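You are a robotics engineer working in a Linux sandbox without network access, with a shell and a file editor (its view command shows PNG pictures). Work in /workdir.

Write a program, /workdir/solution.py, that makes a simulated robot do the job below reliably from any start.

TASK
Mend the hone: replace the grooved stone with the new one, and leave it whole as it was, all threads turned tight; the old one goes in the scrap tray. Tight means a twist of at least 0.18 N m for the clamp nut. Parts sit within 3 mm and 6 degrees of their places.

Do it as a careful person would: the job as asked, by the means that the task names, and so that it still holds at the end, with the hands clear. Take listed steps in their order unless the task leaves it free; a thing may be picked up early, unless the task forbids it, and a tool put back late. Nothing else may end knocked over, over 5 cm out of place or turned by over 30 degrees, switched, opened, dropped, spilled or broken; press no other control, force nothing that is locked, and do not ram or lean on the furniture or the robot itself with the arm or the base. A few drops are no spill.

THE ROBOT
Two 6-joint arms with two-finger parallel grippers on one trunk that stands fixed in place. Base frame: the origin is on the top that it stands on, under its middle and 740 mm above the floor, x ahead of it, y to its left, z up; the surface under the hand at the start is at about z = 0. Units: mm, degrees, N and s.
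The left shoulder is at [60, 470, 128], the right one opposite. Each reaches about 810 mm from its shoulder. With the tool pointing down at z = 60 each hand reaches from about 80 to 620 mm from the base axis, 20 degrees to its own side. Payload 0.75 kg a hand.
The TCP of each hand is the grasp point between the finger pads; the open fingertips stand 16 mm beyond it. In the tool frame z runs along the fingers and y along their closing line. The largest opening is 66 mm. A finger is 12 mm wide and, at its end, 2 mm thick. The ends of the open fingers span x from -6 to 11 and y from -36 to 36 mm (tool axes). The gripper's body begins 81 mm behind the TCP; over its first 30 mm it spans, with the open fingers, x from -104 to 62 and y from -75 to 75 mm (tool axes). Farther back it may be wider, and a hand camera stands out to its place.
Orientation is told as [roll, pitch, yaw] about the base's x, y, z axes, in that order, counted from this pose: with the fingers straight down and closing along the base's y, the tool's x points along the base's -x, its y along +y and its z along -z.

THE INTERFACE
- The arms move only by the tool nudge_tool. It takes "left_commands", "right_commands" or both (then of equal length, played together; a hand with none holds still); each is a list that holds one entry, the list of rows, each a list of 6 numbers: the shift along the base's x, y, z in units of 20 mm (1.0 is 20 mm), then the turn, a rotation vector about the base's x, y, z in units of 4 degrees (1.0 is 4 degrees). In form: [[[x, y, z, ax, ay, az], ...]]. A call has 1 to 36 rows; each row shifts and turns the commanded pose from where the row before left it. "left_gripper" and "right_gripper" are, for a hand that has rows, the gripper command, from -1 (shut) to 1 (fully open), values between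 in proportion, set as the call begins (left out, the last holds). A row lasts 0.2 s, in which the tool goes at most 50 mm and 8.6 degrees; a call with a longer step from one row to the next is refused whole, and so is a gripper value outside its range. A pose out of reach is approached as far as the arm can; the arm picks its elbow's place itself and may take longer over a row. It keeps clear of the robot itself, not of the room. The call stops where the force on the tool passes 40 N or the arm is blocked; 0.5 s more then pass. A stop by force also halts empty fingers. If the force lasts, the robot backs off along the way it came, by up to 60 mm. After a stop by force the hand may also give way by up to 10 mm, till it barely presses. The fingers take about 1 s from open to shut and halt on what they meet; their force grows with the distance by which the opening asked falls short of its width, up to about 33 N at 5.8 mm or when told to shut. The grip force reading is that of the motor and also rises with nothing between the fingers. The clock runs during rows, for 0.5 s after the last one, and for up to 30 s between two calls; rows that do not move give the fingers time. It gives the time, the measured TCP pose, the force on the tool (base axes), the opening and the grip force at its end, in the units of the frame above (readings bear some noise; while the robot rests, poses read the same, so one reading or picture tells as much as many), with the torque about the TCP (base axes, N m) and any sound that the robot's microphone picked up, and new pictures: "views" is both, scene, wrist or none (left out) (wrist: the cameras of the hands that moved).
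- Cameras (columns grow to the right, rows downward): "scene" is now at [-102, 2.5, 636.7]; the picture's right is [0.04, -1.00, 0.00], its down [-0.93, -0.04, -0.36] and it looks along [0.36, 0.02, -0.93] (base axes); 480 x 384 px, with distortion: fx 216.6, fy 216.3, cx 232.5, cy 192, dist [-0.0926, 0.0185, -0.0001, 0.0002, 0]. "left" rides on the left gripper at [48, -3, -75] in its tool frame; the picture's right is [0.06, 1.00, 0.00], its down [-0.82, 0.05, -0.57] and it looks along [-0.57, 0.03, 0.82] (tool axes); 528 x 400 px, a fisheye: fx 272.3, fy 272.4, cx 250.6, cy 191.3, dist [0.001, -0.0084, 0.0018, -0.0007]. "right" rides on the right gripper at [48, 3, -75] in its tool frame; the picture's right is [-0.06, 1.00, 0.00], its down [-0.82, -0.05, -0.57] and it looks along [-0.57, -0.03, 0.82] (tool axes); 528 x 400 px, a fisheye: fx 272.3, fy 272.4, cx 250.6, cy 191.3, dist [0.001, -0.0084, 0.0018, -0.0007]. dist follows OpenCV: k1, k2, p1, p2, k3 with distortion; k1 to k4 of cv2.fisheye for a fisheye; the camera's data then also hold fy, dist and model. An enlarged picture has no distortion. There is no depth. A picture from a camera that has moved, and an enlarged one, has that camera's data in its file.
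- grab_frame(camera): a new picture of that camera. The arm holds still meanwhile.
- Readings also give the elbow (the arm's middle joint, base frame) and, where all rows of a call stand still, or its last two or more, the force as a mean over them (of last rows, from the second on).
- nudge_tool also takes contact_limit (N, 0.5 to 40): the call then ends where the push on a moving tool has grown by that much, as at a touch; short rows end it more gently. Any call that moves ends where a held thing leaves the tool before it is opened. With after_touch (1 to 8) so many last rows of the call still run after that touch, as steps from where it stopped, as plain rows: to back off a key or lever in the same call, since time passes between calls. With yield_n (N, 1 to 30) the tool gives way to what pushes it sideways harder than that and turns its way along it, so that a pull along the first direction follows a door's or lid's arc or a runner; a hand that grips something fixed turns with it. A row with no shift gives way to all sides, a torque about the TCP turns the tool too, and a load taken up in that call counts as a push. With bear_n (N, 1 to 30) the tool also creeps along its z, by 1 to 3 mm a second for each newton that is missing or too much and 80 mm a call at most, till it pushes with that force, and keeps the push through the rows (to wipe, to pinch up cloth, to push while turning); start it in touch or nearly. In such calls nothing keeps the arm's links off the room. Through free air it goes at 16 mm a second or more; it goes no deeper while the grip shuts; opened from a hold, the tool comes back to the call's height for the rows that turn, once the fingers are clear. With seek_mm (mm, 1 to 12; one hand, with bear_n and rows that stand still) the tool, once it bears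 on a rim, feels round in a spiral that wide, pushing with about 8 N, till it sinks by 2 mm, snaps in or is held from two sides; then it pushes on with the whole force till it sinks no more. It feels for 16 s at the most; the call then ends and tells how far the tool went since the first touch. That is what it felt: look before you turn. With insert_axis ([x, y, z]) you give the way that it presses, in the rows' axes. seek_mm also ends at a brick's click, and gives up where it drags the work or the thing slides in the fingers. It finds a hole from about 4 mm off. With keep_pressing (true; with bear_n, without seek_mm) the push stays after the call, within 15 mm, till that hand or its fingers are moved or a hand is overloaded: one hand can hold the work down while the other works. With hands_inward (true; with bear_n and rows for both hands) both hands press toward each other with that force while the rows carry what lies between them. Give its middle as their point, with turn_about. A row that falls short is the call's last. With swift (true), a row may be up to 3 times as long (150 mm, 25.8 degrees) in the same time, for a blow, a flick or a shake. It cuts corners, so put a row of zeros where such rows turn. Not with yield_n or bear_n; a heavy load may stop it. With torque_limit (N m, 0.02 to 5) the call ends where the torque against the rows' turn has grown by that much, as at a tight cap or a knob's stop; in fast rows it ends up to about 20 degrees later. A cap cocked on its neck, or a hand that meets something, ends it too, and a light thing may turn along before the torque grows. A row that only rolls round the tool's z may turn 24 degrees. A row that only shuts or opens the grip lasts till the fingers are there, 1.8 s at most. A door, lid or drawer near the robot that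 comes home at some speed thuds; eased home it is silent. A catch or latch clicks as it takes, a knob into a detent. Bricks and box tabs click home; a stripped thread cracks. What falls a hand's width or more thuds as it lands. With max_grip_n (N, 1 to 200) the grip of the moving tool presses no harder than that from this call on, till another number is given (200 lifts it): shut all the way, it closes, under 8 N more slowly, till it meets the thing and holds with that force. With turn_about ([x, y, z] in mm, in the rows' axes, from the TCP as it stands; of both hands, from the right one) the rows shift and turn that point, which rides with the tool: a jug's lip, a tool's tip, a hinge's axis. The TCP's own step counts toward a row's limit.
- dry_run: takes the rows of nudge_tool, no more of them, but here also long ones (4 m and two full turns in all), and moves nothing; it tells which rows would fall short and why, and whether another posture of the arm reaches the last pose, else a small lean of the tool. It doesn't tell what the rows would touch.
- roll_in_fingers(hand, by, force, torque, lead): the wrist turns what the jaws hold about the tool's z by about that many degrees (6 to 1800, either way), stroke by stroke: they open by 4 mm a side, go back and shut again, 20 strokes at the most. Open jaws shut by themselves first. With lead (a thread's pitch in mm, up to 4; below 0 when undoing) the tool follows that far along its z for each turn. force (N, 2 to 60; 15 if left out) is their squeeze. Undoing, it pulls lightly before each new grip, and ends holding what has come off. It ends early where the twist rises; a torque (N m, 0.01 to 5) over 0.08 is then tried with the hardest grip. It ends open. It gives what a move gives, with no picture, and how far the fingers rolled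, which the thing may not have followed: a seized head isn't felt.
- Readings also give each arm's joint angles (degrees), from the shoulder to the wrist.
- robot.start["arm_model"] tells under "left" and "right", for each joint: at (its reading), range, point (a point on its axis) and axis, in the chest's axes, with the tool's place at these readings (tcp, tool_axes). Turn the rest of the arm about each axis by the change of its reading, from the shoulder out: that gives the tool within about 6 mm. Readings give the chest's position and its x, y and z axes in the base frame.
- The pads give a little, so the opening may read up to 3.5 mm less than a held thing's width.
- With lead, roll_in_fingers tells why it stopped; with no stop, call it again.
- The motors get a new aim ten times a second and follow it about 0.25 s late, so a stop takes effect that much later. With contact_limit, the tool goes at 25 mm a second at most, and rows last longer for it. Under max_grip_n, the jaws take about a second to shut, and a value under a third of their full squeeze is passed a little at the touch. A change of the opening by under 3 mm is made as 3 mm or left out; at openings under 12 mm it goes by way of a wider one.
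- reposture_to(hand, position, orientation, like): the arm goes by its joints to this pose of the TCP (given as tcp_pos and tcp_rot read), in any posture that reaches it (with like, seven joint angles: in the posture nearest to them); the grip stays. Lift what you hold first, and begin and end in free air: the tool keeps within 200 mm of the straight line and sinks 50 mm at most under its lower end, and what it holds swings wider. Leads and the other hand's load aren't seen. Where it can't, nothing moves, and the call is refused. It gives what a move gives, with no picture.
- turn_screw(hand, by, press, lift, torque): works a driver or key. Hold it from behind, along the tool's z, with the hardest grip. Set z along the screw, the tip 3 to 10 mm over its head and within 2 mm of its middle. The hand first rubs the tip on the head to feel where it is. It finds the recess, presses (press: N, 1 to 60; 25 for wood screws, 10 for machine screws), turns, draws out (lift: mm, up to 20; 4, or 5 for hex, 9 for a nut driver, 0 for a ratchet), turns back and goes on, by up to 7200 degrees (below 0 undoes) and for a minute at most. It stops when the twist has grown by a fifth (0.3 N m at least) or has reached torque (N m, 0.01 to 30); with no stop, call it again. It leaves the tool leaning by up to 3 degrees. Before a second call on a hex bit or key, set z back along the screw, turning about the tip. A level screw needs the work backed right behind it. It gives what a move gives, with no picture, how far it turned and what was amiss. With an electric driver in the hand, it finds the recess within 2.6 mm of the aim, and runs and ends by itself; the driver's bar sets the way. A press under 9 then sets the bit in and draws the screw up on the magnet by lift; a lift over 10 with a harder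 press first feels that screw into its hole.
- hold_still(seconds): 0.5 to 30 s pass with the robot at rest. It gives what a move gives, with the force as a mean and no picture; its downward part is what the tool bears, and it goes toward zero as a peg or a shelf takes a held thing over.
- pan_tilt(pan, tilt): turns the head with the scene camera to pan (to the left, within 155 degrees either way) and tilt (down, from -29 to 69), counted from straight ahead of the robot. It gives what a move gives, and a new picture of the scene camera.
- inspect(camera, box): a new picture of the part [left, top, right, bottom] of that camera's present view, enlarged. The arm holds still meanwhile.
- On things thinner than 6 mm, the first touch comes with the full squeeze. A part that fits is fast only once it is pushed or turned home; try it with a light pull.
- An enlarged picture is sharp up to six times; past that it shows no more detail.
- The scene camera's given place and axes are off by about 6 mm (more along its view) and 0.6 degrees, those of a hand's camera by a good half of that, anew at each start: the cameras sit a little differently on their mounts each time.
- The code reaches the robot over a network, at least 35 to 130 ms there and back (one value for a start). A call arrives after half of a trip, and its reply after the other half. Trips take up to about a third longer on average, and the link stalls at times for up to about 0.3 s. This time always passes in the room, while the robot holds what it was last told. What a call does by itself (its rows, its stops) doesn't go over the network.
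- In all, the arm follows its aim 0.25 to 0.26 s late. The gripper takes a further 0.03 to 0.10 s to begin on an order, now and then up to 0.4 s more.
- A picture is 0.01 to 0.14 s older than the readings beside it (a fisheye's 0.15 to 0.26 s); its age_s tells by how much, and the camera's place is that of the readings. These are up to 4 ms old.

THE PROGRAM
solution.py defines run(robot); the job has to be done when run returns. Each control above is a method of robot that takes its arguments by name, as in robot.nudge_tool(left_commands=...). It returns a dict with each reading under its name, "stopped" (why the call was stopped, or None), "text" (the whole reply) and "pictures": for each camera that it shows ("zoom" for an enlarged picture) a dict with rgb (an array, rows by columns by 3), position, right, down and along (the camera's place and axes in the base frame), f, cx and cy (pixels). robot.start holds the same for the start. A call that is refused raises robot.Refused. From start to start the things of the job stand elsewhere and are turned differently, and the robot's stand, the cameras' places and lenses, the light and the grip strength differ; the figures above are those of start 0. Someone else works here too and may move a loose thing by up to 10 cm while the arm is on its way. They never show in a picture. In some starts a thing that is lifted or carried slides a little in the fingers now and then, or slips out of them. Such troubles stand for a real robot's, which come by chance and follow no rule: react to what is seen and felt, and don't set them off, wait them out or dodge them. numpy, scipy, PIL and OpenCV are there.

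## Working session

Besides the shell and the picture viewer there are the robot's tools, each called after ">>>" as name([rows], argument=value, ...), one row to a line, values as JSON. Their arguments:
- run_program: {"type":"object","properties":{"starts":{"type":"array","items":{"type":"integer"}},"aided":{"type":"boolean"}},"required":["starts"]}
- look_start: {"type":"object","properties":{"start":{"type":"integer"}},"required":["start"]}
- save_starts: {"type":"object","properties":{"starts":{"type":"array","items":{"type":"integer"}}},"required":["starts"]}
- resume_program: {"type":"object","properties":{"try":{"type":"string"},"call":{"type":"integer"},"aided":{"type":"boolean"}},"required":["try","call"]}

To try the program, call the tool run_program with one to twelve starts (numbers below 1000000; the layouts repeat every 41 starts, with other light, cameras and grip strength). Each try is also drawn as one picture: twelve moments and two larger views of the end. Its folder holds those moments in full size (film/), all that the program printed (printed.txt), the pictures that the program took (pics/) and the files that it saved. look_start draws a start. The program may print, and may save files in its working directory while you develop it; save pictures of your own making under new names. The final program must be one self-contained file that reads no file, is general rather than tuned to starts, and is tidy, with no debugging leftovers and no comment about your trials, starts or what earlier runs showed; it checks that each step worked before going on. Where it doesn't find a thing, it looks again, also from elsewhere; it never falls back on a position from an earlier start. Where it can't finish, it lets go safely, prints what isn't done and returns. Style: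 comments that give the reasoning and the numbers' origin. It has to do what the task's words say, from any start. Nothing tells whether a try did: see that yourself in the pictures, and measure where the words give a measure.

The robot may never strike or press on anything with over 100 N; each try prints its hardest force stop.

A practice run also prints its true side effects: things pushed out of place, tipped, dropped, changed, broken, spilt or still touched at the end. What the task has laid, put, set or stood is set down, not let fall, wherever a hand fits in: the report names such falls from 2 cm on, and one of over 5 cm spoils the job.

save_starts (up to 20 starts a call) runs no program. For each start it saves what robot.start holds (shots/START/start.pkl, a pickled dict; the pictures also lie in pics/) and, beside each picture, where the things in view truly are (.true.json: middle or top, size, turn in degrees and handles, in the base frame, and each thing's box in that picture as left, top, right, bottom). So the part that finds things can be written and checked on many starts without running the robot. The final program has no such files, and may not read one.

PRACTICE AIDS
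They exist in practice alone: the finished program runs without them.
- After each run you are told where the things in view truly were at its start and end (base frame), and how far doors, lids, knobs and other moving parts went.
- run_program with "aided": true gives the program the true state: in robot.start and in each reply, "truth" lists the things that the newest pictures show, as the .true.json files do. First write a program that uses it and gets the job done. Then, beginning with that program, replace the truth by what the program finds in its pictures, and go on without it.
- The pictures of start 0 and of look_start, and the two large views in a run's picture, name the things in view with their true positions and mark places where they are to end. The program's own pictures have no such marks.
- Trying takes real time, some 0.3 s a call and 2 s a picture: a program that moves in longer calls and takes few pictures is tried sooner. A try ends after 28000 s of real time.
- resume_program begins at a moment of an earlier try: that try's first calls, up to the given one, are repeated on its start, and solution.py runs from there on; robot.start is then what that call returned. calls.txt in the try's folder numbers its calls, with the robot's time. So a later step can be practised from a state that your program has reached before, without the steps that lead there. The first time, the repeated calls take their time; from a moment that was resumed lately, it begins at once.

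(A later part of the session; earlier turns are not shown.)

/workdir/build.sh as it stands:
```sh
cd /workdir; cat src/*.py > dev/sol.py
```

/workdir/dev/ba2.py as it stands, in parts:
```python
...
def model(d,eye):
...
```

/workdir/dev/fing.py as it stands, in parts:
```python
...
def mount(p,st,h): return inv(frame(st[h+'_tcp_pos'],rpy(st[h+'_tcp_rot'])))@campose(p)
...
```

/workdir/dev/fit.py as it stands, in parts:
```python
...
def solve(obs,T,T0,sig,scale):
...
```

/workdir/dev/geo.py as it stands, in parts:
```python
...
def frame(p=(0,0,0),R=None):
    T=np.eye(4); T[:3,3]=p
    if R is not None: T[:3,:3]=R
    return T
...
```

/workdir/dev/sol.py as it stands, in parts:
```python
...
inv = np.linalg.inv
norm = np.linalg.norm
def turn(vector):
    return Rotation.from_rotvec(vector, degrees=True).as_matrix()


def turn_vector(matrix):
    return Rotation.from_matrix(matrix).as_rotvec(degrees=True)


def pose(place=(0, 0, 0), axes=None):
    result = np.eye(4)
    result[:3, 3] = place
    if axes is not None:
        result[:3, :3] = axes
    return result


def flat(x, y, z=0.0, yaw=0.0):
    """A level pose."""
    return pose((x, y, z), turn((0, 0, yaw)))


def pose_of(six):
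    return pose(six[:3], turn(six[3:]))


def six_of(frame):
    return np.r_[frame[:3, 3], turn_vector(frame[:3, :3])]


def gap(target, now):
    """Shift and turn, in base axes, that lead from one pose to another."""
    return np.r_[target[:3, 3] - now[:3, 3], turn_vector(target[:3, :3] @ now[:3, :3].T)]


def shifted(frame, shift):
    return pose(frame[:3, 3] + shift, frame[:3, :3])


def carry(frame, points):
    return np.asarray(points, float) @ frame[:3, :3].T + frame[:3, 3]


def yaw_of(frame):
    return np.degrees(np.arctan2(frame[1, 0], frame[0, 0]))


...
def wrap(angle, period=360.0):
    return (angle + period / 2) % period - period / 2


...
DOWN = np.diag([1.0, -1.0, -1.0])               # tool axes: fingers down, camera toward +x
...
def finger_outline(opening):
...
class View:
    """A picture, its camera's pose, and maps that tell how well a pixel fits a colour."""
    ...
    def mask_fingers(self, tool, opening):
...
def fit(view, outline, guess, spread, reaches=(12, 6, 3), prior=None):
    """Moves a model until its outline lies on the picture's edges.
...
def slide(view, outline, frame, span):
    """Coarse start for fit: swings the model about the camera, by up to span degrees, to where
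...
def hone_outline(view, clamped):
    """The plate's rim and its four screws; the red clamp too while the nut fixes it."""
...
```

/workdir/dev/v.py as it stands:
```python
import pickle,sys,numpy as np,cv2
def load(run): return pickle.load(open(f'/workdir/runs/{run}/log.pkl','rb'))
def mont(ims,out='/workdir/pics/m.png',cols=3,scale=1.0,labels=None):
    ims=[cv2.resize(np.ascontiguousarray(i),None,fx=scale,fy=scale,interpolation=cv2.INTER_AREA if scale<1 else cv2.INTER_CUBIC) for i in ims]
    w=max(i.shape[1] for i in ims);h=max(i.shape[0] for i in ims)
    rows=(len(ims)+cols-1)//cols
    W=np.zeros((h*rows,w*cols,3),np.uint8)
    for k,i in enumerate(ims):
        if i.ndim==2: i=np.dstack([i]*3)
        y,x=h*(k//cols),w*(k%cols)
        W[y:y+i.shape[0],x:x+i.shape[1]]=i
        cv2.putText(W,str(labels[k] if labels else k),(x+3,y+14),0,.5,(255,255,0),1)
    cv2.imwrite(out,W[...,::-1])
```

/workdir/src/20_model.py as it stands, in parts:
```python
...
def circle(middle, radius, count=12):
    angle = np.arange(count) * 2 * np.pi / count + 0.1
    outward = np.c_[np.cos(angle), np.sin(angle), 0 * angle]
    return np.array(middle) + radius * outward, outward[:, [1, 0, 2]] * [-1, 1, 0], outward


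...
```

View /workdir/pics/m.png

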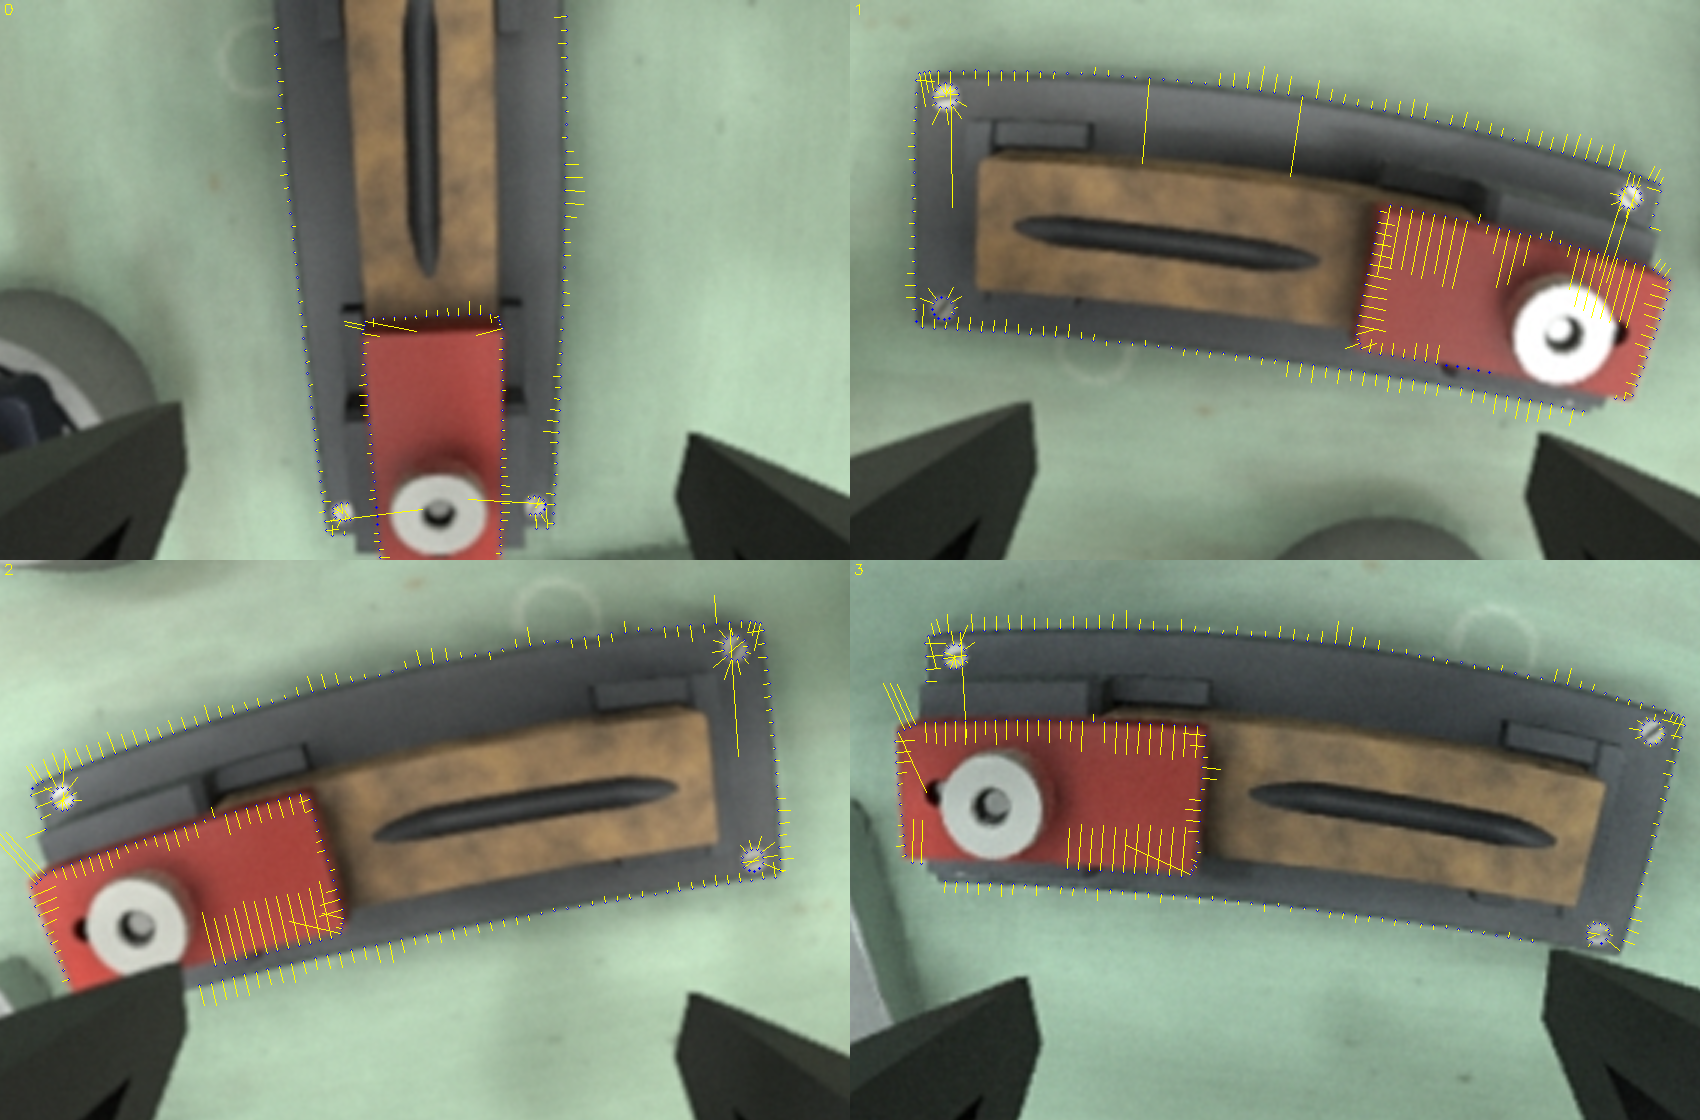

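```bash
cd /workdir; cat > src/40_hand.py <<'E'
# ---------------------------------------------------------------- the arms

class Trouble(Exception):
    """A step did not work; the scene has to be looked at anew."""


# How far each of the six joints trails its command before friction lets it go (degrees).
STICTION = np.array([0.10, 0.85, 0.55, 0.22, 0.35, 0.22])
MOVING_JOINTS = [0, 1, 3, 4, 5, 6]
OPEN = 66.0
NEAR_BOX = [100, 0, 400, 300]                   # the part of a hand picture between the fingers


class Hand:
    """One arm. Its poses are those of the readings; what its camera sees is told in the same
    terms, so the arm's own error drops out wherever it looks before it acts."""

    def __init__(self, job, name):
        self.job, self.name, self.robot = job, name, job.robot
        self.side = 1 if name == "left" else -1
        self.model = self.robot.start["arm_model"][name]
        self.shoulder = np.array(self.model["point"][0][:2])
        self.mount = inv(self.tool) @ View(self.robot.start["pictures"][name]).camera
        self.lag = np.zeros(6)
        self.hone = None

    def read(self, what):
        return self.job.readings[f"{self.name}_{what}"]

    @property
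    def tool(self):
        level = Rotation.from_euler("xyz", self.read("tcp_rot"), degrees=True).as_matrix()
        return pose(self.read("tcp_pos"), level @ np.diag([-1.0, 1.0, -1.0]))

    @property
    def opening(self):
        return self.read("gripper_width")

    def kinematics(self, joints):
        """The tool's pose at these joint angles, and its change per degree of each joint."""
        chain, axes = np.eye(4), []
        for j, angle in zip(MOVING_JOINTS, joints):
            axis, point = np.array(self.model["axis"][j]), np.array(self.model["point"][j])
            axes.append((chain[:3, :3] @ axis, carry(chain, point)))
            rotation = turn(axis * (angle - self.model["at"][j]))
            chain = chain @ pose(point - rotation @ point, rotation)
        tool = chain @ pose(self.model["tcp"], np.array(self.model["tool_axes"]).T)
        return tool, np.array([np.r_[np.radians(np.cross(a, tool[:3, 3] - p)), a] for a, p in axes]).T

    def bearing(self, frame):
        x, y = frame[:2, 3] - self.shoulder
        return -90 * self.side + np.degrees(np.arctan2(self.side * x, -self.side * y))

    def twist(self, frame):
        """The wrist's roll at a pose: 0 where the camera faces the shoulder."""
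        return wrap(yaw_of(frame) - self.bearing(frame) - 180)

    def path(self, start, target, step):
        """Poses along a straight line, turning the way that keeps the wrist within its range."""
        swing = self.bearing(target) + self.twist(target) - self.bearing(start) - self.twist(start)
        rest = turn_vector(target[:3, :3] @ (turn((0, 0, swing)) @ start[:3, :3]).T)
        shift = target[:3, 3] - start[:3, 3]
        count = int(np.ceil(max(norm(shift) / step, (abs(swing) + norm(rest)) / 7.5, 1)))
        return [pose(start[:3, 3] + s * shift, turn(s * rest) @ turn((0, 0, s * swing)) @ start[:3, :3])
                for s in np.arange(1, count + 1) / count]

    def play(self, steps, opening=None, **options):
        """Plays steps (mm and degrees) as rows; gives the reason of a stop, or None."""
        rows = (np.array(steps, float) / [20, 20, 20, 4, 4, 4]).tolist()
        if opening is not None:
            options[f"{self.name}_gripper"] = float(np.clip(2 * opening / OPEN - 1, -1, 1))
        for first in range(0, len(rows), 36):
            options[f"{self.name}_commands"] = [rows[first:first + 36]]
            stopped = self.job.call("nudge_tool", **options)["stopped"]
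            if stopped:
                return stopped
        return None

    def go(self, *targets, step=30.0, opening=None, **options):
        """Moves through the targets. Each joint's command leads by its stiction, so that the
        tool arrives where it is sent."""
        poses = [self.tool]
        for target in targets:
            poses += self.path(poses[-1], target, step)
        joints = np.array(self.read("joint angles"))[MOVING_JOINTS]
        slope = self.kinematics(joints)[1]
        lag, steps = self.lag, []
        for before, after in zip(poses, poses[1:]):
            change = np.linalg.solve(slope, gap(after, before))
            joints = joints + change
            way = np.sign(change)
            lead = np.where(np.abs(change) > 0.04, way * np.maximum(way * lag, 0.9 * STICTION), lag)
            lead = np.where(np.abs(change) > 0.5, way * STICTION, lead)
            slope_after = self.kinematics(joints)[1]
            steps.append(gap(after, before) + slope_after @ lead - slope @ lag)
            lag, slope = lead, slope_after
        # A row may hold 50 mm and 8.6 degrees.
        rows = []
        for row in steps:
            parts = int(np.ceil(max(norm(row[:3]) / 48, norm(row[3:]) / 8.4, 1)))
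            rows += [row / parts] * parts
        stopped = self.play(rows, opening, **options)
        short = np.linalg.solve(slope, gap(poses[-1], self.tool))
        self.lag = np.clip(lag + short, -1.5 * STICTION, 1.5 * STICTION) * (not stopped)
        return stopped

    def settle(self, target, across=0.5, along=1.5, tries=6):
        """Repeats a move until the readings agree with the target."""
        for _ in range(tries):
            miss = gap(target, self.tool)
            if norm(miss[:2]) < across and abs(miss[2]) < along and norm(miss[3:]) < max(0.5, across):
                break
            self.go(target)

    def grip(self, opening):
        self.play(np.zeros((1, 6)), opening)

    def look(self, box=None):
        reply = (self.robot.grab_frame(camera=self.name) if box is None
                 else self.robot.inspect(camera=self.name, box=box))
        view = View(reply["pictures"][self.name if box is None else "zoom"], self.tool @ self.mount)
        view.mask_fingers(self.tool, self.opening)
        return view

    def calibrate(self, box=None):
        """Finds where the camera sits from how it sees its own fingers. The mount is off by
        some millimetres, most along the view, and by a third of a degree."""
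        reply = self.robot.grab_frame(camera=self.name)
        view = View(reply["pictures"][self.name], np.eye(4))
        edges = [("black",) + finger_outline(self.opening)]
        guess = inv(self.mount)
        tool, share = fit(view, lambda _: edges, guess, [20, 20, 20, 1.2, 1.2, 1.2], (18, 8, 4, 3))
        if share > 0.6:
            self.mount = inv(tool)
        return share > 0.6


E
cat > dev/harness.py <<'E'
import pickle,os,sys,numpy as np
np.set_printoptions(precision=2,suppress=True,linewidth=170)
class Spy:
    """Records every reply (pictures too) and keeps the truth out of the program's sight."""
    def __init__(s,robot):
        s._r=robot;s.start=robot.start;s.Refused=robot.Refused;s.n=0;s.f=open('spy.pkl','wb');s.truth=robot.start.get('truth');s.notes=[]
        pickle.dump(('start',{},robot.start),s.f)
    def __getattr__(s,name):
        def f(**k):
            r=getattr(s._r,name)(**k);s.n+=1
            if r.get('truth'): s.truth=r['truth']
            pickle.dump((name,k,r),s.f);s.f.flush()
            if r.get('stopped'): print(f'  [{s.n}] stopped:',r['stopped'])
            return r
        return f
    def note(s,*a): pickle.dump(('note',{},a),s.f)
    def true(s,name,fresh=True):
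        if fresh: s.grab_frame(camera='scene')
        return next((t for t in s.truth if t['name']==name),None)
def read(run):
    out=[]
    with open(f'/workdir/runs/{run}/spy.pkl','rb') as f:
        while True:
            try: out.append(pickle.load(f))
            except EOFError: return out
class MiniJob:
    def __init__(s,robot): s.robot=robot;s.readings=robot.start
    def call(s,name,**k):
        r=getattr(s.robot,name)(**k);s.readings=r;return r
E
sh build.sh
cat > solution.py <<'E'
import sys; sys.path.insert(0,'/workdir/dev')
from sol import *
from harness import *
def run(robot):
    robot=Spy(robot); job=MiniJob(robot)
    t=robot.true('clamp nut',False); H=flat(*t['centre'][:2],0,t['yaw'])
    h=Hand(job,'right')
    def show(tag,T=None): print(tag,robot.n,'tool in hone',six_of(inv(h.hone)@h.tool@pose(axes=DOWN)),'F',h.read('ft_force'),h.read('torque'),'w',h.opening,h.read('gripper_force'))
    h.go(pose((220,-200,280),turn((0,0,-135))@DOWN),H@pose((0,0,150),DOWN)); m0=h.mount; print(h.calibrate(),six_of(inv(m0)@h.mount))
    h.hone=H
    for z in(130,100):
        T=h.hone@pose((-1,0,z),DOWN); h.go(T); print('miss',gap(T,h.tool))
        v=h.look(NEAR_BOX);o=hone_outline(v,True)
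        h.hone,sh=fit(v,o,slide(v,o,h.hone,9),[20,20,20,6,6,6],(14,8,4,3),h.hone);print(gap(h.hone,H),sh)
    T=h.hone@pose((-1,0,92),DOWN)
    for i in range(4): h.go(T,opening=40); print('miss',gap(T,h.tool),h.lag)
    T=h.hone@pose((-1,0,71),DOWN)
    for i in range(3): h.go(T,step=8); print('miss',gap(T,h.tool),h.lag)
    show('at nut')
    v=h.look(NEAR_BOX);o=hone_outline(v,True);T,sh=fit(v,o,h.hone,[20,20,20,6,6,6],(8,4,3),h.hone);print(gap(T,h.hone),sh)
    h.grip(0); show('gripped'); h.look(NEAR_BOX)
    for i in range(4):
        r=job.call('roll_in_fingers',hand='right',by=-360,force=20,lead=-1.25,torque=0.6); show('rolled')
        print([l for l in r['text'].split('\n') if not l.startswith(('left','right_','chest','head'))]); print(robot.true('clamp nut')); h.look(NEAR_BOX)
E
```

```text
(no output)
```

>>> run_program(starts=[1], aided=true)

```text
start 1: the program ran to its end; ended at 194 s after 28 calls; force stops 0; side effects: none; picture: runs/010_start1/film.png
truly, at the start (base frame, mm): new stone middle [201.0, 296.0, 13.0], turned -12.0 degrees; stone clamp middle [145.0, -1.0, 45.0], turned -90.0 degrees; clamp nut middle [145.0, -9.0, 59.0], turned -90.0 degrees; grooved stone middle [145.0, 75.0, 25.0], turned -90.0 degrees; tray top [56.0, -178.0, 4.0], turned -70.0 degrees; honing leaflet middle [416.0, 19.0, 133.0], turned -74.0 degrees; scrap tray middle [56.0, -178.0, 13.0], turned -70.0 degrees
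truly, at the end (base frame, mm): new stone middle [201.0, 296.0, 13.0], turned -12.0 degrees; stone clamp middle [146.0, -1.0, 45.0], turned -94.0 degrees; clamp nut middle [145.0, -9.0, 64.0], turned -101.0 degrees; grooved stone middle [145.0, 75.0, 25.0], turned -90.0 degrees; tray top [56.0, -178.0, 4.0], turned -70.0 degrees; scrap tray middle [56.0, -178.0, 13.0], turned -70.0 degrees; honing leaflet middle [416.0, 19.0, 133.0], turned -74.0 degrees
True [ 0.24 -0.68  4.25 -0.16 -0.12  0.08]
miss [-0.6  0.1  0.7  0.5 -0.2 -0.4]
[-0.58  7.89 -1.11  1.15 -1.03 -0.95] 0.922509225092251
miss [ 0.62  0.21  2.87  0.25 -0.23 -0.34]
[-1.29  7.62 -0.75  1.24 -0.86 -1.06] 0.8736059479553904
miss [-0.07  0.84  1.04  0.35  0.14 -0.05] [ 0.09  0.46  0.53 -0.12 -0.52  0.26]
miss [ 0.93  0.14  2.54 -0.06 -0.15 -0.05] [-0.13 -0.83  0.13  0.04 -0.03 -0.15]
miss [ 0.53  0.64  0.24  0.24 -0.25  0.15] [-0.1  -0.89 -0.44 -0.33  0.04  0.15]
miss [-0.87  0.74  0.94  0.25  0.25  0.06] [-0.1  -0.97  0.43 -0.03 -0.38 -0.33]
miss [ 1.15  2.19  2.25  0.34 -0.26  0.05] [-0.11  0.81  0.02 -0.01 -0.25 -0.32]
miss [ 0.35  1.39  1.95  0.25 -0.05 -0.05] [-0.12  0.79 -0.83 -0.21  0.44 -0.27]
miss [ 0.05 -0.61  0.35  0.25 -0.05 -0.05] [-0.13  0.5  -0.4  -0.23  0.06  0.24]
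at nut 13 tool in hone [-1.6  -0.07 70.64 -0.05 -0.25  0.05] F [-0.7, -3.6, -0.7] [0.06, -0.01, -0.02] w 40.0 0.0
[-0.75 -0.94  1.98 -0.12  0.19  0.09] 0.8114035087719298
gripped 15 tool in hone [-1.69 -0.57 70.74  0.05 -0.35 -0.15] F [-1.1, -4.3, 0.5] [0.12, 0.07, 0.01] w 24.8 33.5
rolled 17 tool in hone [ 0.33 -0.64 69.89 -0.01  0.33 -1.55] F [0.9, 1.6, 0.5] [-0.09, -0.02, -0.02] w 39.1 0.1
['t: 50.5', 'fingers rolled: -360.0', 'strokes: 4']
{'name': 'clamp nut', 'centre': [145.0, -9.0, 60.0], 'size': [26.0, 26.0, 14.0], 'yaw': -88.0, 'tilt': 0, 'foot_top_z': [53.0, 67.0]}
rolled 20 tool in hone [-1.53 -0.14 72.34  0.55 -0.23  5.55] F [0.4, 1.3, 1.8] [-0.08, 0.02, -0.04] w 66.1 0.0
['t: 117.3', 'fingers rolled: -360.0', 'strokes: 5']
{'name': 'clamp nut', 'centre': [145.0, -9.0, 62.0], 'size': [26.0, 26.0, 14.0], 'yaw': -90.0, 'tilt': 0, 'foot_top_z': [55.0, 69.0]}
rolled 23 tool in hone [ 0.31  0.16 70.07  0.46 -0.05  4.65] F [0.2, -0.9, -0.3] [0.12, 0.03, 0.0] w 39.4 0.1
['t: 156.6', 'fingers rolled: -360.0', 'strokes: 4']
{'name': 'clamp nut', 'centre': [145.0, -9.0, 63.0], 'size': [26.0, 26.0, 14.0], 'yaw': -100.0, 'tilt': 0, 'foot_top_z': [56.0, 70.0]}
rolled 26 tool in hone [ 1.83 -0.81 70.32  0.39 -0.09  3.15] F [-1.1, -1.9, 0.0] [0.12, -0.06, -0.02] w 38.3 0.1
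['t: 193.8', 'fingers rolled: -360.0', 'strokes: 4']
{'name': 'clamp nut', 'centre': [145.0, -9.0, 64.0], 'size': [26.0, 26.0, 14.0], 'yaw': -101.0, 'tilt': 0, 'foot_top_z': [57.0, 71.0]}
```

```bash
cd /workdir; cat >> dev/v.py <<'E'
def pics(run):
    import harness
    out=[];last=None
    for i,(n,k,r) in enumerate([x for x in harness.read(run) if x[0]!='note']):
        if 'left_tcp_pos' in r: last=r
        for c,p in r.get('pictures',{}).items(): out.append((i,k.get('camera',c),p,last,r.get('truth')))
    return out
E
python3 -c "
import sys;sys.path.insert(0,'dev')
from v import *
P=[p for p in pics('010_start1') if p[1]=='right']
print([p[0] for p in P], [k for k in P[-1][3] if not k.startswith(('left','right'))])
mont([P[i][2]['rgb'] for i in (3,4,5,7,8,9)],cols=3,scale=.9)"
```

```text
[0, 2, 4, 6, 14, 16, 19, 22, 25, 28] ['stopped', 'text', 't', 'chest position', 'chest axes', 'head pan, tilt', 'fingers rolled', 'strokes', 'truth', 'pictures']
```

View /workdir/pics/m.png

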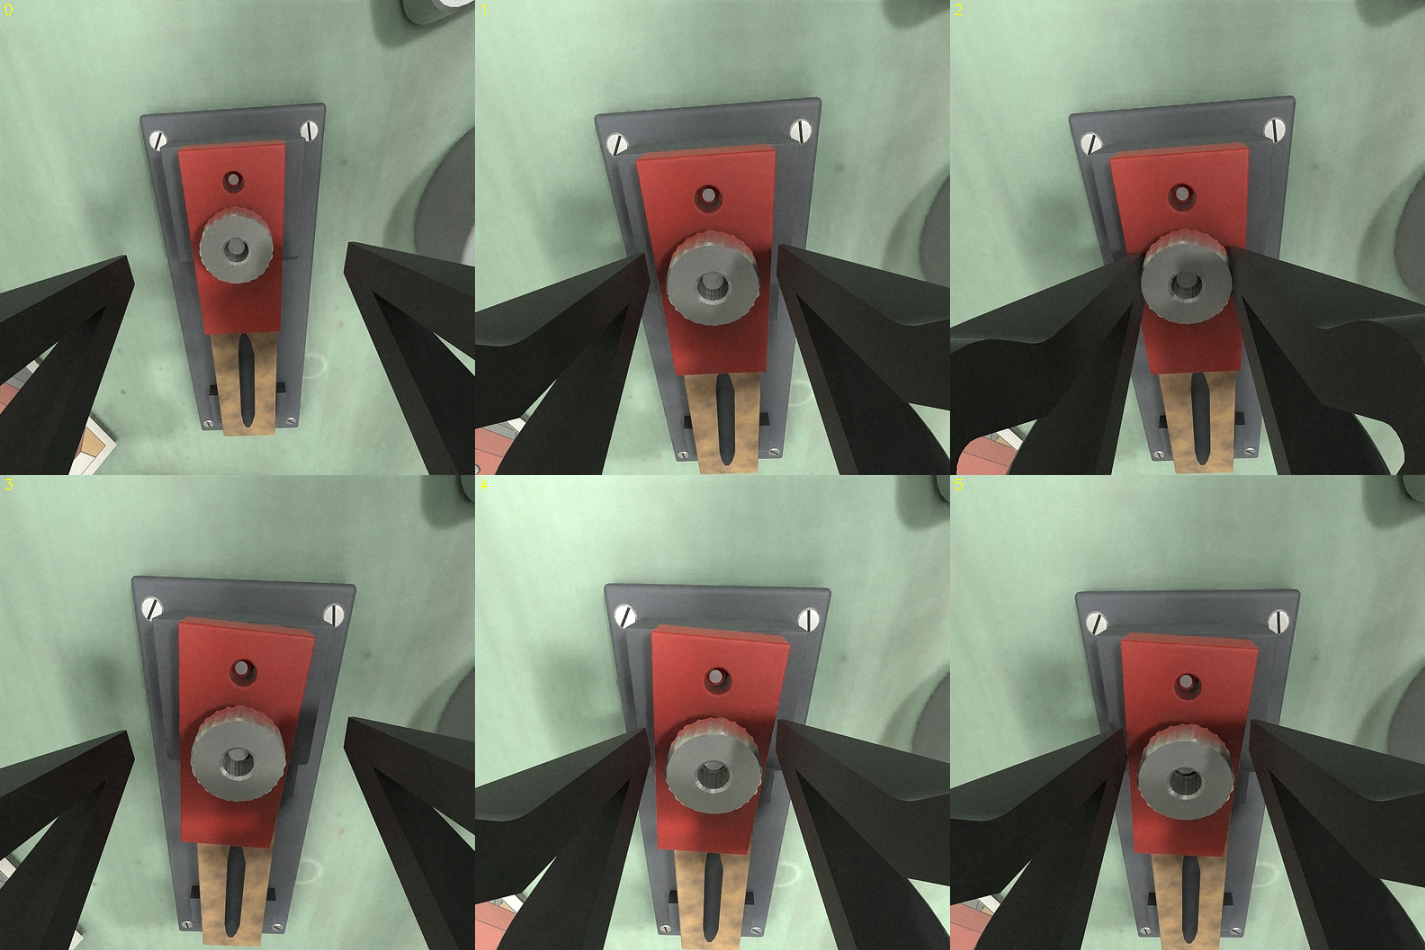

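```bash
cd /workdir; cat > solution.py <<'E'
import sys; sys.path.insert(0,'/workdir/dev')
from sol import *
from harness import *
def run(robot):
    robot=Spy(robot); job=MiniJob(robot)
    old=read('010_start1'); print(robot.start.keys())
    job.readings=old[26][2]; robot.start=dict(old[0][2])
    job.readings=old[0][2]; h=Hand(job,'right'); job.readings=old[26][2]
    h.mount=h.mount@pose_of(np.array([0.24,-0.68,4.25,-0.16,-0.12,0.08]))
    H=flat(145,-9,0,-90); h.hone=pose(H[:3,3]+[-1.29,7.62,-0.75],turn([1.24,-0.86,-1.06])@H[:3,:3])
    def show(tag,T=None): print(tag,robot.n,'tool in hone',six_of(inv(h.hone)@h.tool@pose(axes=DOWN)),'F',h.read('ft_force'),h.read('torque'),'w',h.opening,h.read('gripper_force'))
    for i in range(4):
        r=job.call('roll_in_fingers',hand='right',by=-360,force=20,lead=-1.25,torque=0.6); show('rolled')
        print([l for l in r['text'].split('\n') if not l.startswith(('left','right_','chest','head'))]); print(robot.true('clamp nut')); h.look(NEAR_BOX)
        if h.opening<28: break
    h.go(shifted(h.tool,[0,0,30]),step=8); show('up'); h.look(NEAR_BOX); h.look([180,80,320,220]);print(robot.true('clamp nut'))
    h.go(shifted(h.tool,[0,-30,0]),step=8); show('up'); h.look(NEAR_BOX)
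E
```

```text
(no output)
```

>>> resume_program(try="010_start1", call=28, aided=true)

```text
start 1: the program ran to its end; ended at 365 s after 18 calls; force stops 0; side effects: none; picture: runs/011_start1/film.png
truly, at the start (base frame, mm): new stone middle [201.0, 296.0, 13.0], turned -12.0 degrees; stone clamp middle [145.0, -1.0, 45.0], turned -90.0 degrees; clamp nut middle [145.0, -9.0, 59.0], turned -90.0 degrees; grooved stone middle [145.0, 75.0, 25.0], turned -90.0 degrees; tray top [56.0, -178.0, 4.0], turned -70.0 degrees; honing leaflet middle [416.0, 19.0, 133.0], turned -74.0 degrees; scrap tray middle [56.0, -178.0, 13.0], turned -70.0 degrees
truly, at the end (base frame, mm): new stone middle [201.0, 296.0, 13.0], turned -12.0 degrees; stone clamp middle [146.0, -1.0, 45.0], turned -94.0 degrees; clamp nut middle [146.0, -14.0, 63.0], turned -133.0 degrees; grooved stone middle [145.0, 75.0, 25.0], turned -90.0 degrees; tray top [56.0, -178.0, 4.0], turned -70.0 degrees; scrap tray middle [56.0, -178.0, 13.0], turned -70.0 degrees; honing leaflet middle [416.0, 19.0, 133.0], turned -74.0 degrees
dict_keys(['stopped', 'text', 't', 'left_tcp_pos', 'left_tcp_rot', 'left_ft_force', 'left_torque', 'left_gripper_width', 'left_gripper_force', 'left_joint angles', 'left_elbow', 'right_tcp_pos', 'right_tcp_rot', 'right_ft_force', 'right_torque', 'right_gripper_width', 'right_gripper_force', 'right_joint angles', 'right_elbow', 'chest position', 'chest axes', 'head pan, tilt', '1.26 times; it has an f, cx and cy of its own', 'truth', 'pictures', 'arm_model'])
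rolled 1 tool in hone [ 1.51  0.58 69.9   0.31  0.19  1.95] F [-0.5, -1.1, -0.5] [0.1, 0.0, -0.05] w 38.2 0.1
['t: 231.4', 'fingers rolled: -360.0', 'strokes: 4']
{'name': 'clamp nut', 'centre': [145.0, -9.0, 65.0], 'size': [26.0, 26.0, 14.0], 'yaw': -102.0, 'tilt': 0, 'foot_top_z': [58.0, 72.0]}
rolled 4 tool in hone [-0.59 -0.65 70.67  0.14  0.36  0.34] F [0.5, 2.0, 0.8] [-0.11, -0.01, 0.01] w 36.0 0.0
['t: 268.1', 'fingers rolled: -360.0', 'strokes: 4']
{'name': 'clamp nut', 'centre': [145.0, -9.0, 66.0], 'size': [26.0, 26.0, 14.0], 'yaw': -105.0, 'tilt': 0, 'foot_top_z': [59.0, 73.0]}
rolled 7 tool in hone [ 0.79 -0.51 71.6   0.18  0.74 -0.96] F [0.9, 0.4, 0.0] [0.02, 0.01, 0.01] w 66.1 0.0
['t: 320.8', 'fingers rolled: -360.0', 'strokes: 4']
{'name': 'clamp nut', 'centre': [145.0, -9.0, 67.0], 'size': [26.0, 26.0, 14.0], 'yaw': -107.0, 'tilt': 0, 'foot_top_z': [60.0, 74.0]}
rolled 10 tool in hone [-0.2   0.13 75.17  0.32  1.12 -2.07] F [0.2, 0.9, 0.7] [-0.09, 0.06, -0.04] w 37.1 0.1
['t: 361.2', 'fingers rolled: -360.0', 'strokes: 4']
{'name': 'clamp nut', 'centre': [146.0, -14.0, 63.0], 'size': [26.0, 26.0, 14.0], 'yaw': -133.0, 'tilt': 42, 'foot_top_z': [46.0, 81.0]}
up 13 tool in hone [ -1.08   0.62 101.95   0.31   0.61  -2.26] F [-0.4, 0.8, -2.5] [0.07, 0.01, 0.01] w 37.1 0.1
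{'name': 'clamp nut', 'centre': [146.0, -14.0, 63.0], 'size': [26.0, 26.0, 14.0], 'yaw': -133.0, 'tilt': 42, 'foot_top_z': [46.0, 81.0]}
up 17 tool in hone [ 28.36   0.34 100.9    0.32   0.71  -2.26] F [0.9, 4.1, 0.5] [-0.1, 0.03, -0.01] w 37.1 0.0
```

```bash
cd /workdir; python3 -c "
import sys;sys.path.insert(0,'dev')
from v import *
P=[p for p in pics('011_start1') if p[1]=='right']
mont([P[i][2]['rgb'] for i in (-5,-4,-2)],cols=3,scale=.9)"
```

```text
(no output)
```

View /workdir/pics/m.png

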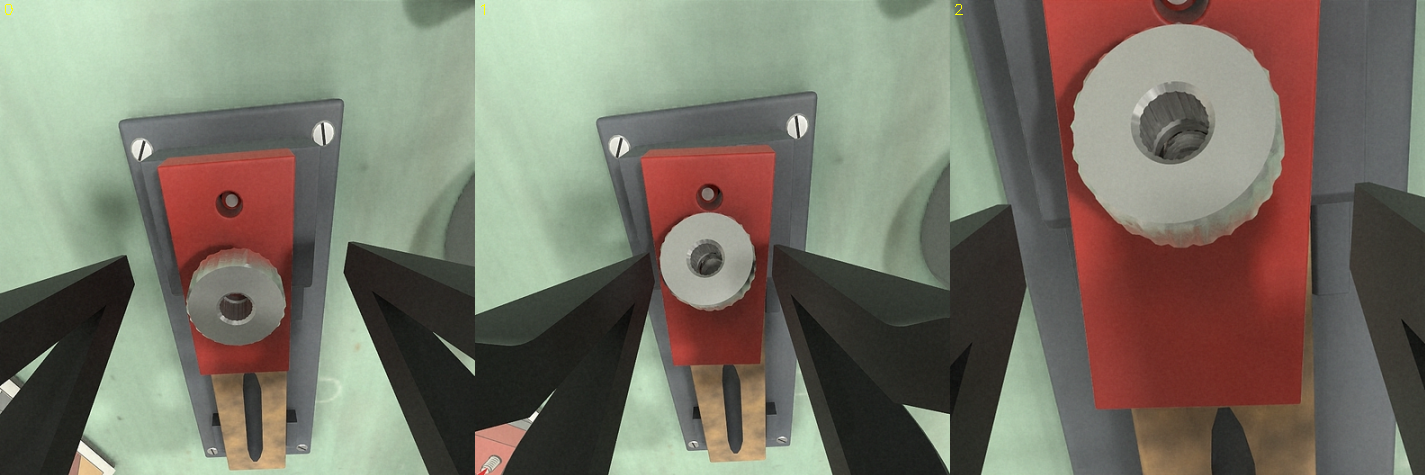

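```bash
cd /workdir; cat > solution.py <<'E'
import sys; sys.path.insert(0,'/workdir/dev')
from sol import *
import sol
from harness import *
class H2(Hand):
    frac=.75;clip=1.;pad=0;thr=.04;D=np.array([.17,.9,.6,.25,.4,.25])
    def go(self,*targets,step=30.,opening=None,**options):
        poses=[self.tool]
        for t in targets: poses+=self.path(poses[-1],t,step)
        joints=np.array(self.read("joint angles"))[MOVING_JOINTS];slope=self.kinematics(joints)[1]
        lag,steps=self.lag,[]
        for before,after in zip(poses,poses[1:]):
            change=np.linalg.solve(slope,gap(after,before));joints=joints+change;way=np.sign(change)
            lead=np.where(np.abs(change)>self.thr,way*np.maximum(way*lag,self.frac*self.D),lag)
            s2=self.kinematics(joints)[1];steps.append(gap(after,before)+s2@lead-slope@lag);lag,slope=lead,s2
        rows=[]
        for row in steps:
            parts=int(np.ceil(max(norm(row[:3])/48,norm(row[3:])/8.4,1)));rows+=[row/parts]*parts
        q0=self.tool;l0=self.lag
        self.play(rows+[np.zeros(6)]*self.pad,opening,**options)
        short=np.linalg.solve(slope,gap(poses[-1],self.tool))
        self.lag=np.clip(lag+short,-self.clip*self.D,self.clip*self.D)
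        self.rec.append((np.sum(rows,0),gap(self.tool,q0),slope,len(rows),self.pad))
def run(robot):
    robot=Spy(robot); job=MiniJob(robot); h=H2(job,'right'); h.rec=[]
    c=flat(145,-9,0,-90)@pose((0,0,110),DOWN)
    h.go(pose((220,-200,280),turn((0,0,-135))@DOWN),c)
    for frac,clip,pad in((-9,9,0),(.4,1.2,0),(.7,1.2,0),(.4,1.2,2),(.7,1.2,2),(.9,1.2,2)):
        h.frac,h.clip,h.pad=frac,clip,pad; rng=np.random.default_rng(1);E=[]
        for i in range(7):
            h.go(shifted(c,rng.uniform(-20,20,3)+[0,0,45])); T=shifted(c,rng.uniform(-2,2,3)); e=[]
            h.go(T,step=12); e.append(gap(T,h.tool))
            for k in range(4): h.go(T); e.append(gap(T,h.tool))
            T=shifted(T,[0,0,-10]); h.go(T,step=4); e.append(gap(T,h.tool)); E.append(e)
        E=np.array(E);print(frac,clip,pad,'xy',np.sqrt((E[...,:2]**2).sum(2).mean(0)),'z',np.sqrt((E[...,2]**2).mean(0)),'last',E[:,-1,:3].mean(0))
    pickle.dump(h.rec,open('rec.pkl','wb'))
E
```

```text
(no output)
```

>>> run_program(starts=[1,3], aided=true)

```text
start 1: the program ran to its end; ended at 354 s after 295 calls; force stops 0; side effects: none; picture: runs/012_start1/film.png
truly, at the start (base frame, mm): new stone middle [201.0, 296.0, 13.0], turned -12.0 degrees; stone clamp middle [145.0, -1.0, 45.0], turned -90.0 degrees; clamp nut middle [145.0, -9.0, 59.0], turned -90.0 degrees; grooved stone middle [145.0, 75.0, 25.0], turned -90.0 degrees; tray top [56.0, -178.0, 4.0], turned -70.0 degrees; honing leaflet middle [416.0, 19.0, 133.0], turned -74.0 degrees; scrap tray middle [56.0, -178.0, 13.0], turned -70.0 degrees
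truly, at the end (base frame, mm): new stone middle [201.0, 296.0, 13.0], turned -12.0 degrees; stone clamp middle [145.0, -1.0, 45.0], turned -90.0 degrees; clamp nut middle [145.0, -9.0, 59.0], turned -90.0 degrees; grooved stone middle [145.0, 75.0, 25.0], turned -90.0 degrees; tray top [56.0, -178.0, 4.0], turned -70.0 degrees; scrap tray middle [56.0, -178.0, 13.0], turned -70.0 degrees; honing leaflet middle [416.0, 19.0, 133.0], turned -74.0 degrees
-9 9 0 xy [2.76 1.3  1.66 1.31 0.88 2.52] z [11.81  0.54  1.53  1.98  1.46  6.66] last [-0.71 -2.16 -6.45]
0.4 1.2 0 xy [0.97 0.59 0.64 1.02 0.81 0.69] z [3.88 1.09 1.13 1.4  1.62 3.21] last [ 0.24 -0.13 -2.98]
0.7 1.2 0 xy [1.04 0.88 0.85 0.73 1.06 1.08] z [1.48 1.23 0.82 0.69 0.91 1.39] last [-0.46  0.3  -1.15]
0.4 1.2 2 xy [0.76 0.77 1.26 0.88 0.74 0.8 ] z [4.29 0.54 2.12 1.57 0.75 3.11] last [ 0.1  -0.44 -2.52]
0.7 1.2 2 xy [0.7  0.78 0.77 0.66 0.91 0.97] z [1.32 1.42 0.81 0.85 0.59 0.89] last [ 0.47  0.46 -0.74]
0.9 1.2 2 xy [1.4  0.92 0.96 0.63 1.03 0.81] z [1.03 1.14 0.41 0.46 0.91 1.35] last [-0.04  0.37  1.13]

start 3: the program ran to its end; ended at 339 s after 295 calls; force stops 0; side effects: none; picture: runs/012_start3/film.png
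truly, at the start (base frame, mm): new stone middle [274.0, 232.0, 13.0], turned -76.0 degrees; stone clamp middle [145.0, -1.0, 45.0], turned -90.0 degrees; clamp nut middle [145.0, -9.0, 59.0], turned -90.0 degrees; grooved stone middle [145.0, 75.0, 25.0], turned -90.0 degrees; tray top [111.0, -247.0, 4.0], turned -80.0 degrees; honing leaflet middle [462.0, 52.0, 133.0], turned -87.0 degrees; scrap tray middle [111.0, -247.0, 13.0], turned -80.0 degrees
truly, at the end (base frame, mm): new stone middle [274.0, 232.0, 13.0], turned -76.0 degrees; stone clamp middle [145.0, -1.0, 45.0], turned -90.0 degrees; clamp nut middle [145.0, -9.0, 59.0], turned -90.0 degrees; grooved stone middle [145.0, 75.0, 25.0], turned -90.0 degrees; tray top [111.0, -247.0, 4.0], turned -80.0 degrees; honing leaflet middle [462.0, 52.0, 133.0], turned -87.0 degrees; scrap tray middle [111.0, -247.0, 13.0], turned -80.0 degrees
-9 9 0 xy [3.03 1.31 1.1  1.15 1.29 1.8 ] z [12.38  1.63  1.21  1.81  1.65  6.19] last [ 0.34 -1.43 -5.84]
0.4 1.2 0 xy [1.03 0.65 0.63 1.1  1.07 1.15] z [4.07 0.91 1.91 1.71 1.19 1.44] last [ 0.16  0.61 -1.17]
0.7 1.2 0 xy [1.41 0.94 1.04 1.07 1.06 1.57] z [1.69 0.99 0.42 0.99 0.96 1.5 ] last [ 0.61  1.07 -0.42]
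0.4 1.2 2 xy [0.91 1.12 0.71 0.88 0.76 1.08] z [4.07 1.1  1.62 1.13 0.65 3.68] last [-0.23 -0.49 -3.51]
0.7 1.2 2 xy [1.52 1.52 1.05 0.64 1.01 1.  ] z [1.57 1.23 1.64 0.88 0.82 1.41] last [ 0.51 -0.   -0.84]
0.9 1.2 2 xy [1.31 1.77 0.66 1.52 0.89 1.6 ] z [1.15 1.35 0.66 1.11 0.83 1.52] last [0.2  0.79 1.22]
```

```bash
cd /workdir; python3 -c "
import pickle,numpy as np
import matplotlib
" 2>&1; cat > dev/t2.py <<'E'
import pickle,numpy as np,cv2
np.set_printoptions(precision=2,suppress=True,linewidth=170)
rec=pickle.load(open('runs/012_start1/rec.pkl','rb'))[1:]
C=np.array([np.linalg.solve(J,c) for c,a,J,n,p in rec]);A=np.array([np.linalg.solve(J,a) for c,a,J,n,p in rec])
ec=np.cumsum([c-a for c,a,J,n,p in rec],0);lag=np.array([np.linalg.solve(r[2],e) for r,e in zip(rec,ec)])
W=np.full((900,1500,3),255,np.uint8)
for j in range(5):
    x0,y0=300*j,0
    l=lag[:,j]-np.median(lag[:,j]);s=[300,90,120,250,180][j]
    for i in range(1,len(rec)):
        small=i%7 in(2,3,4,5);col=(0,0,255) if rec[i][4]==0 else (255,0,0)
        pre=l[i-1]+C[i,j]
        if small: cv2.circle(W,(int(x0+150+pre*s),int(200-A[i,j]*s)),2,col,-1)
        cv2.circle(W,(int(x0+i),int(650-l[i]*s)),2,(0,150,0) if small else (0,0,0),-1)
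    cv2.line(W,(x0,200),(x0+290,200),0,1);cv2.line(W,(x0+150,0),(x0+150,400),0,1);cv2.line(W,(x0,650),(x0+290,650),0,1)
    cv2.line(W,(x0+150+int(.2*s),195),(x0+150+int(.2*s),205),0,1)
cv2.imwrite('pics/m.png',W)
E
python3 dev/t2.py
```

```text
Traceback (most recent call last):
  File "<string>", line 3, in <module>
    import matplotlib
ModuleNotFoundError: No module named 'matplotlib'
```

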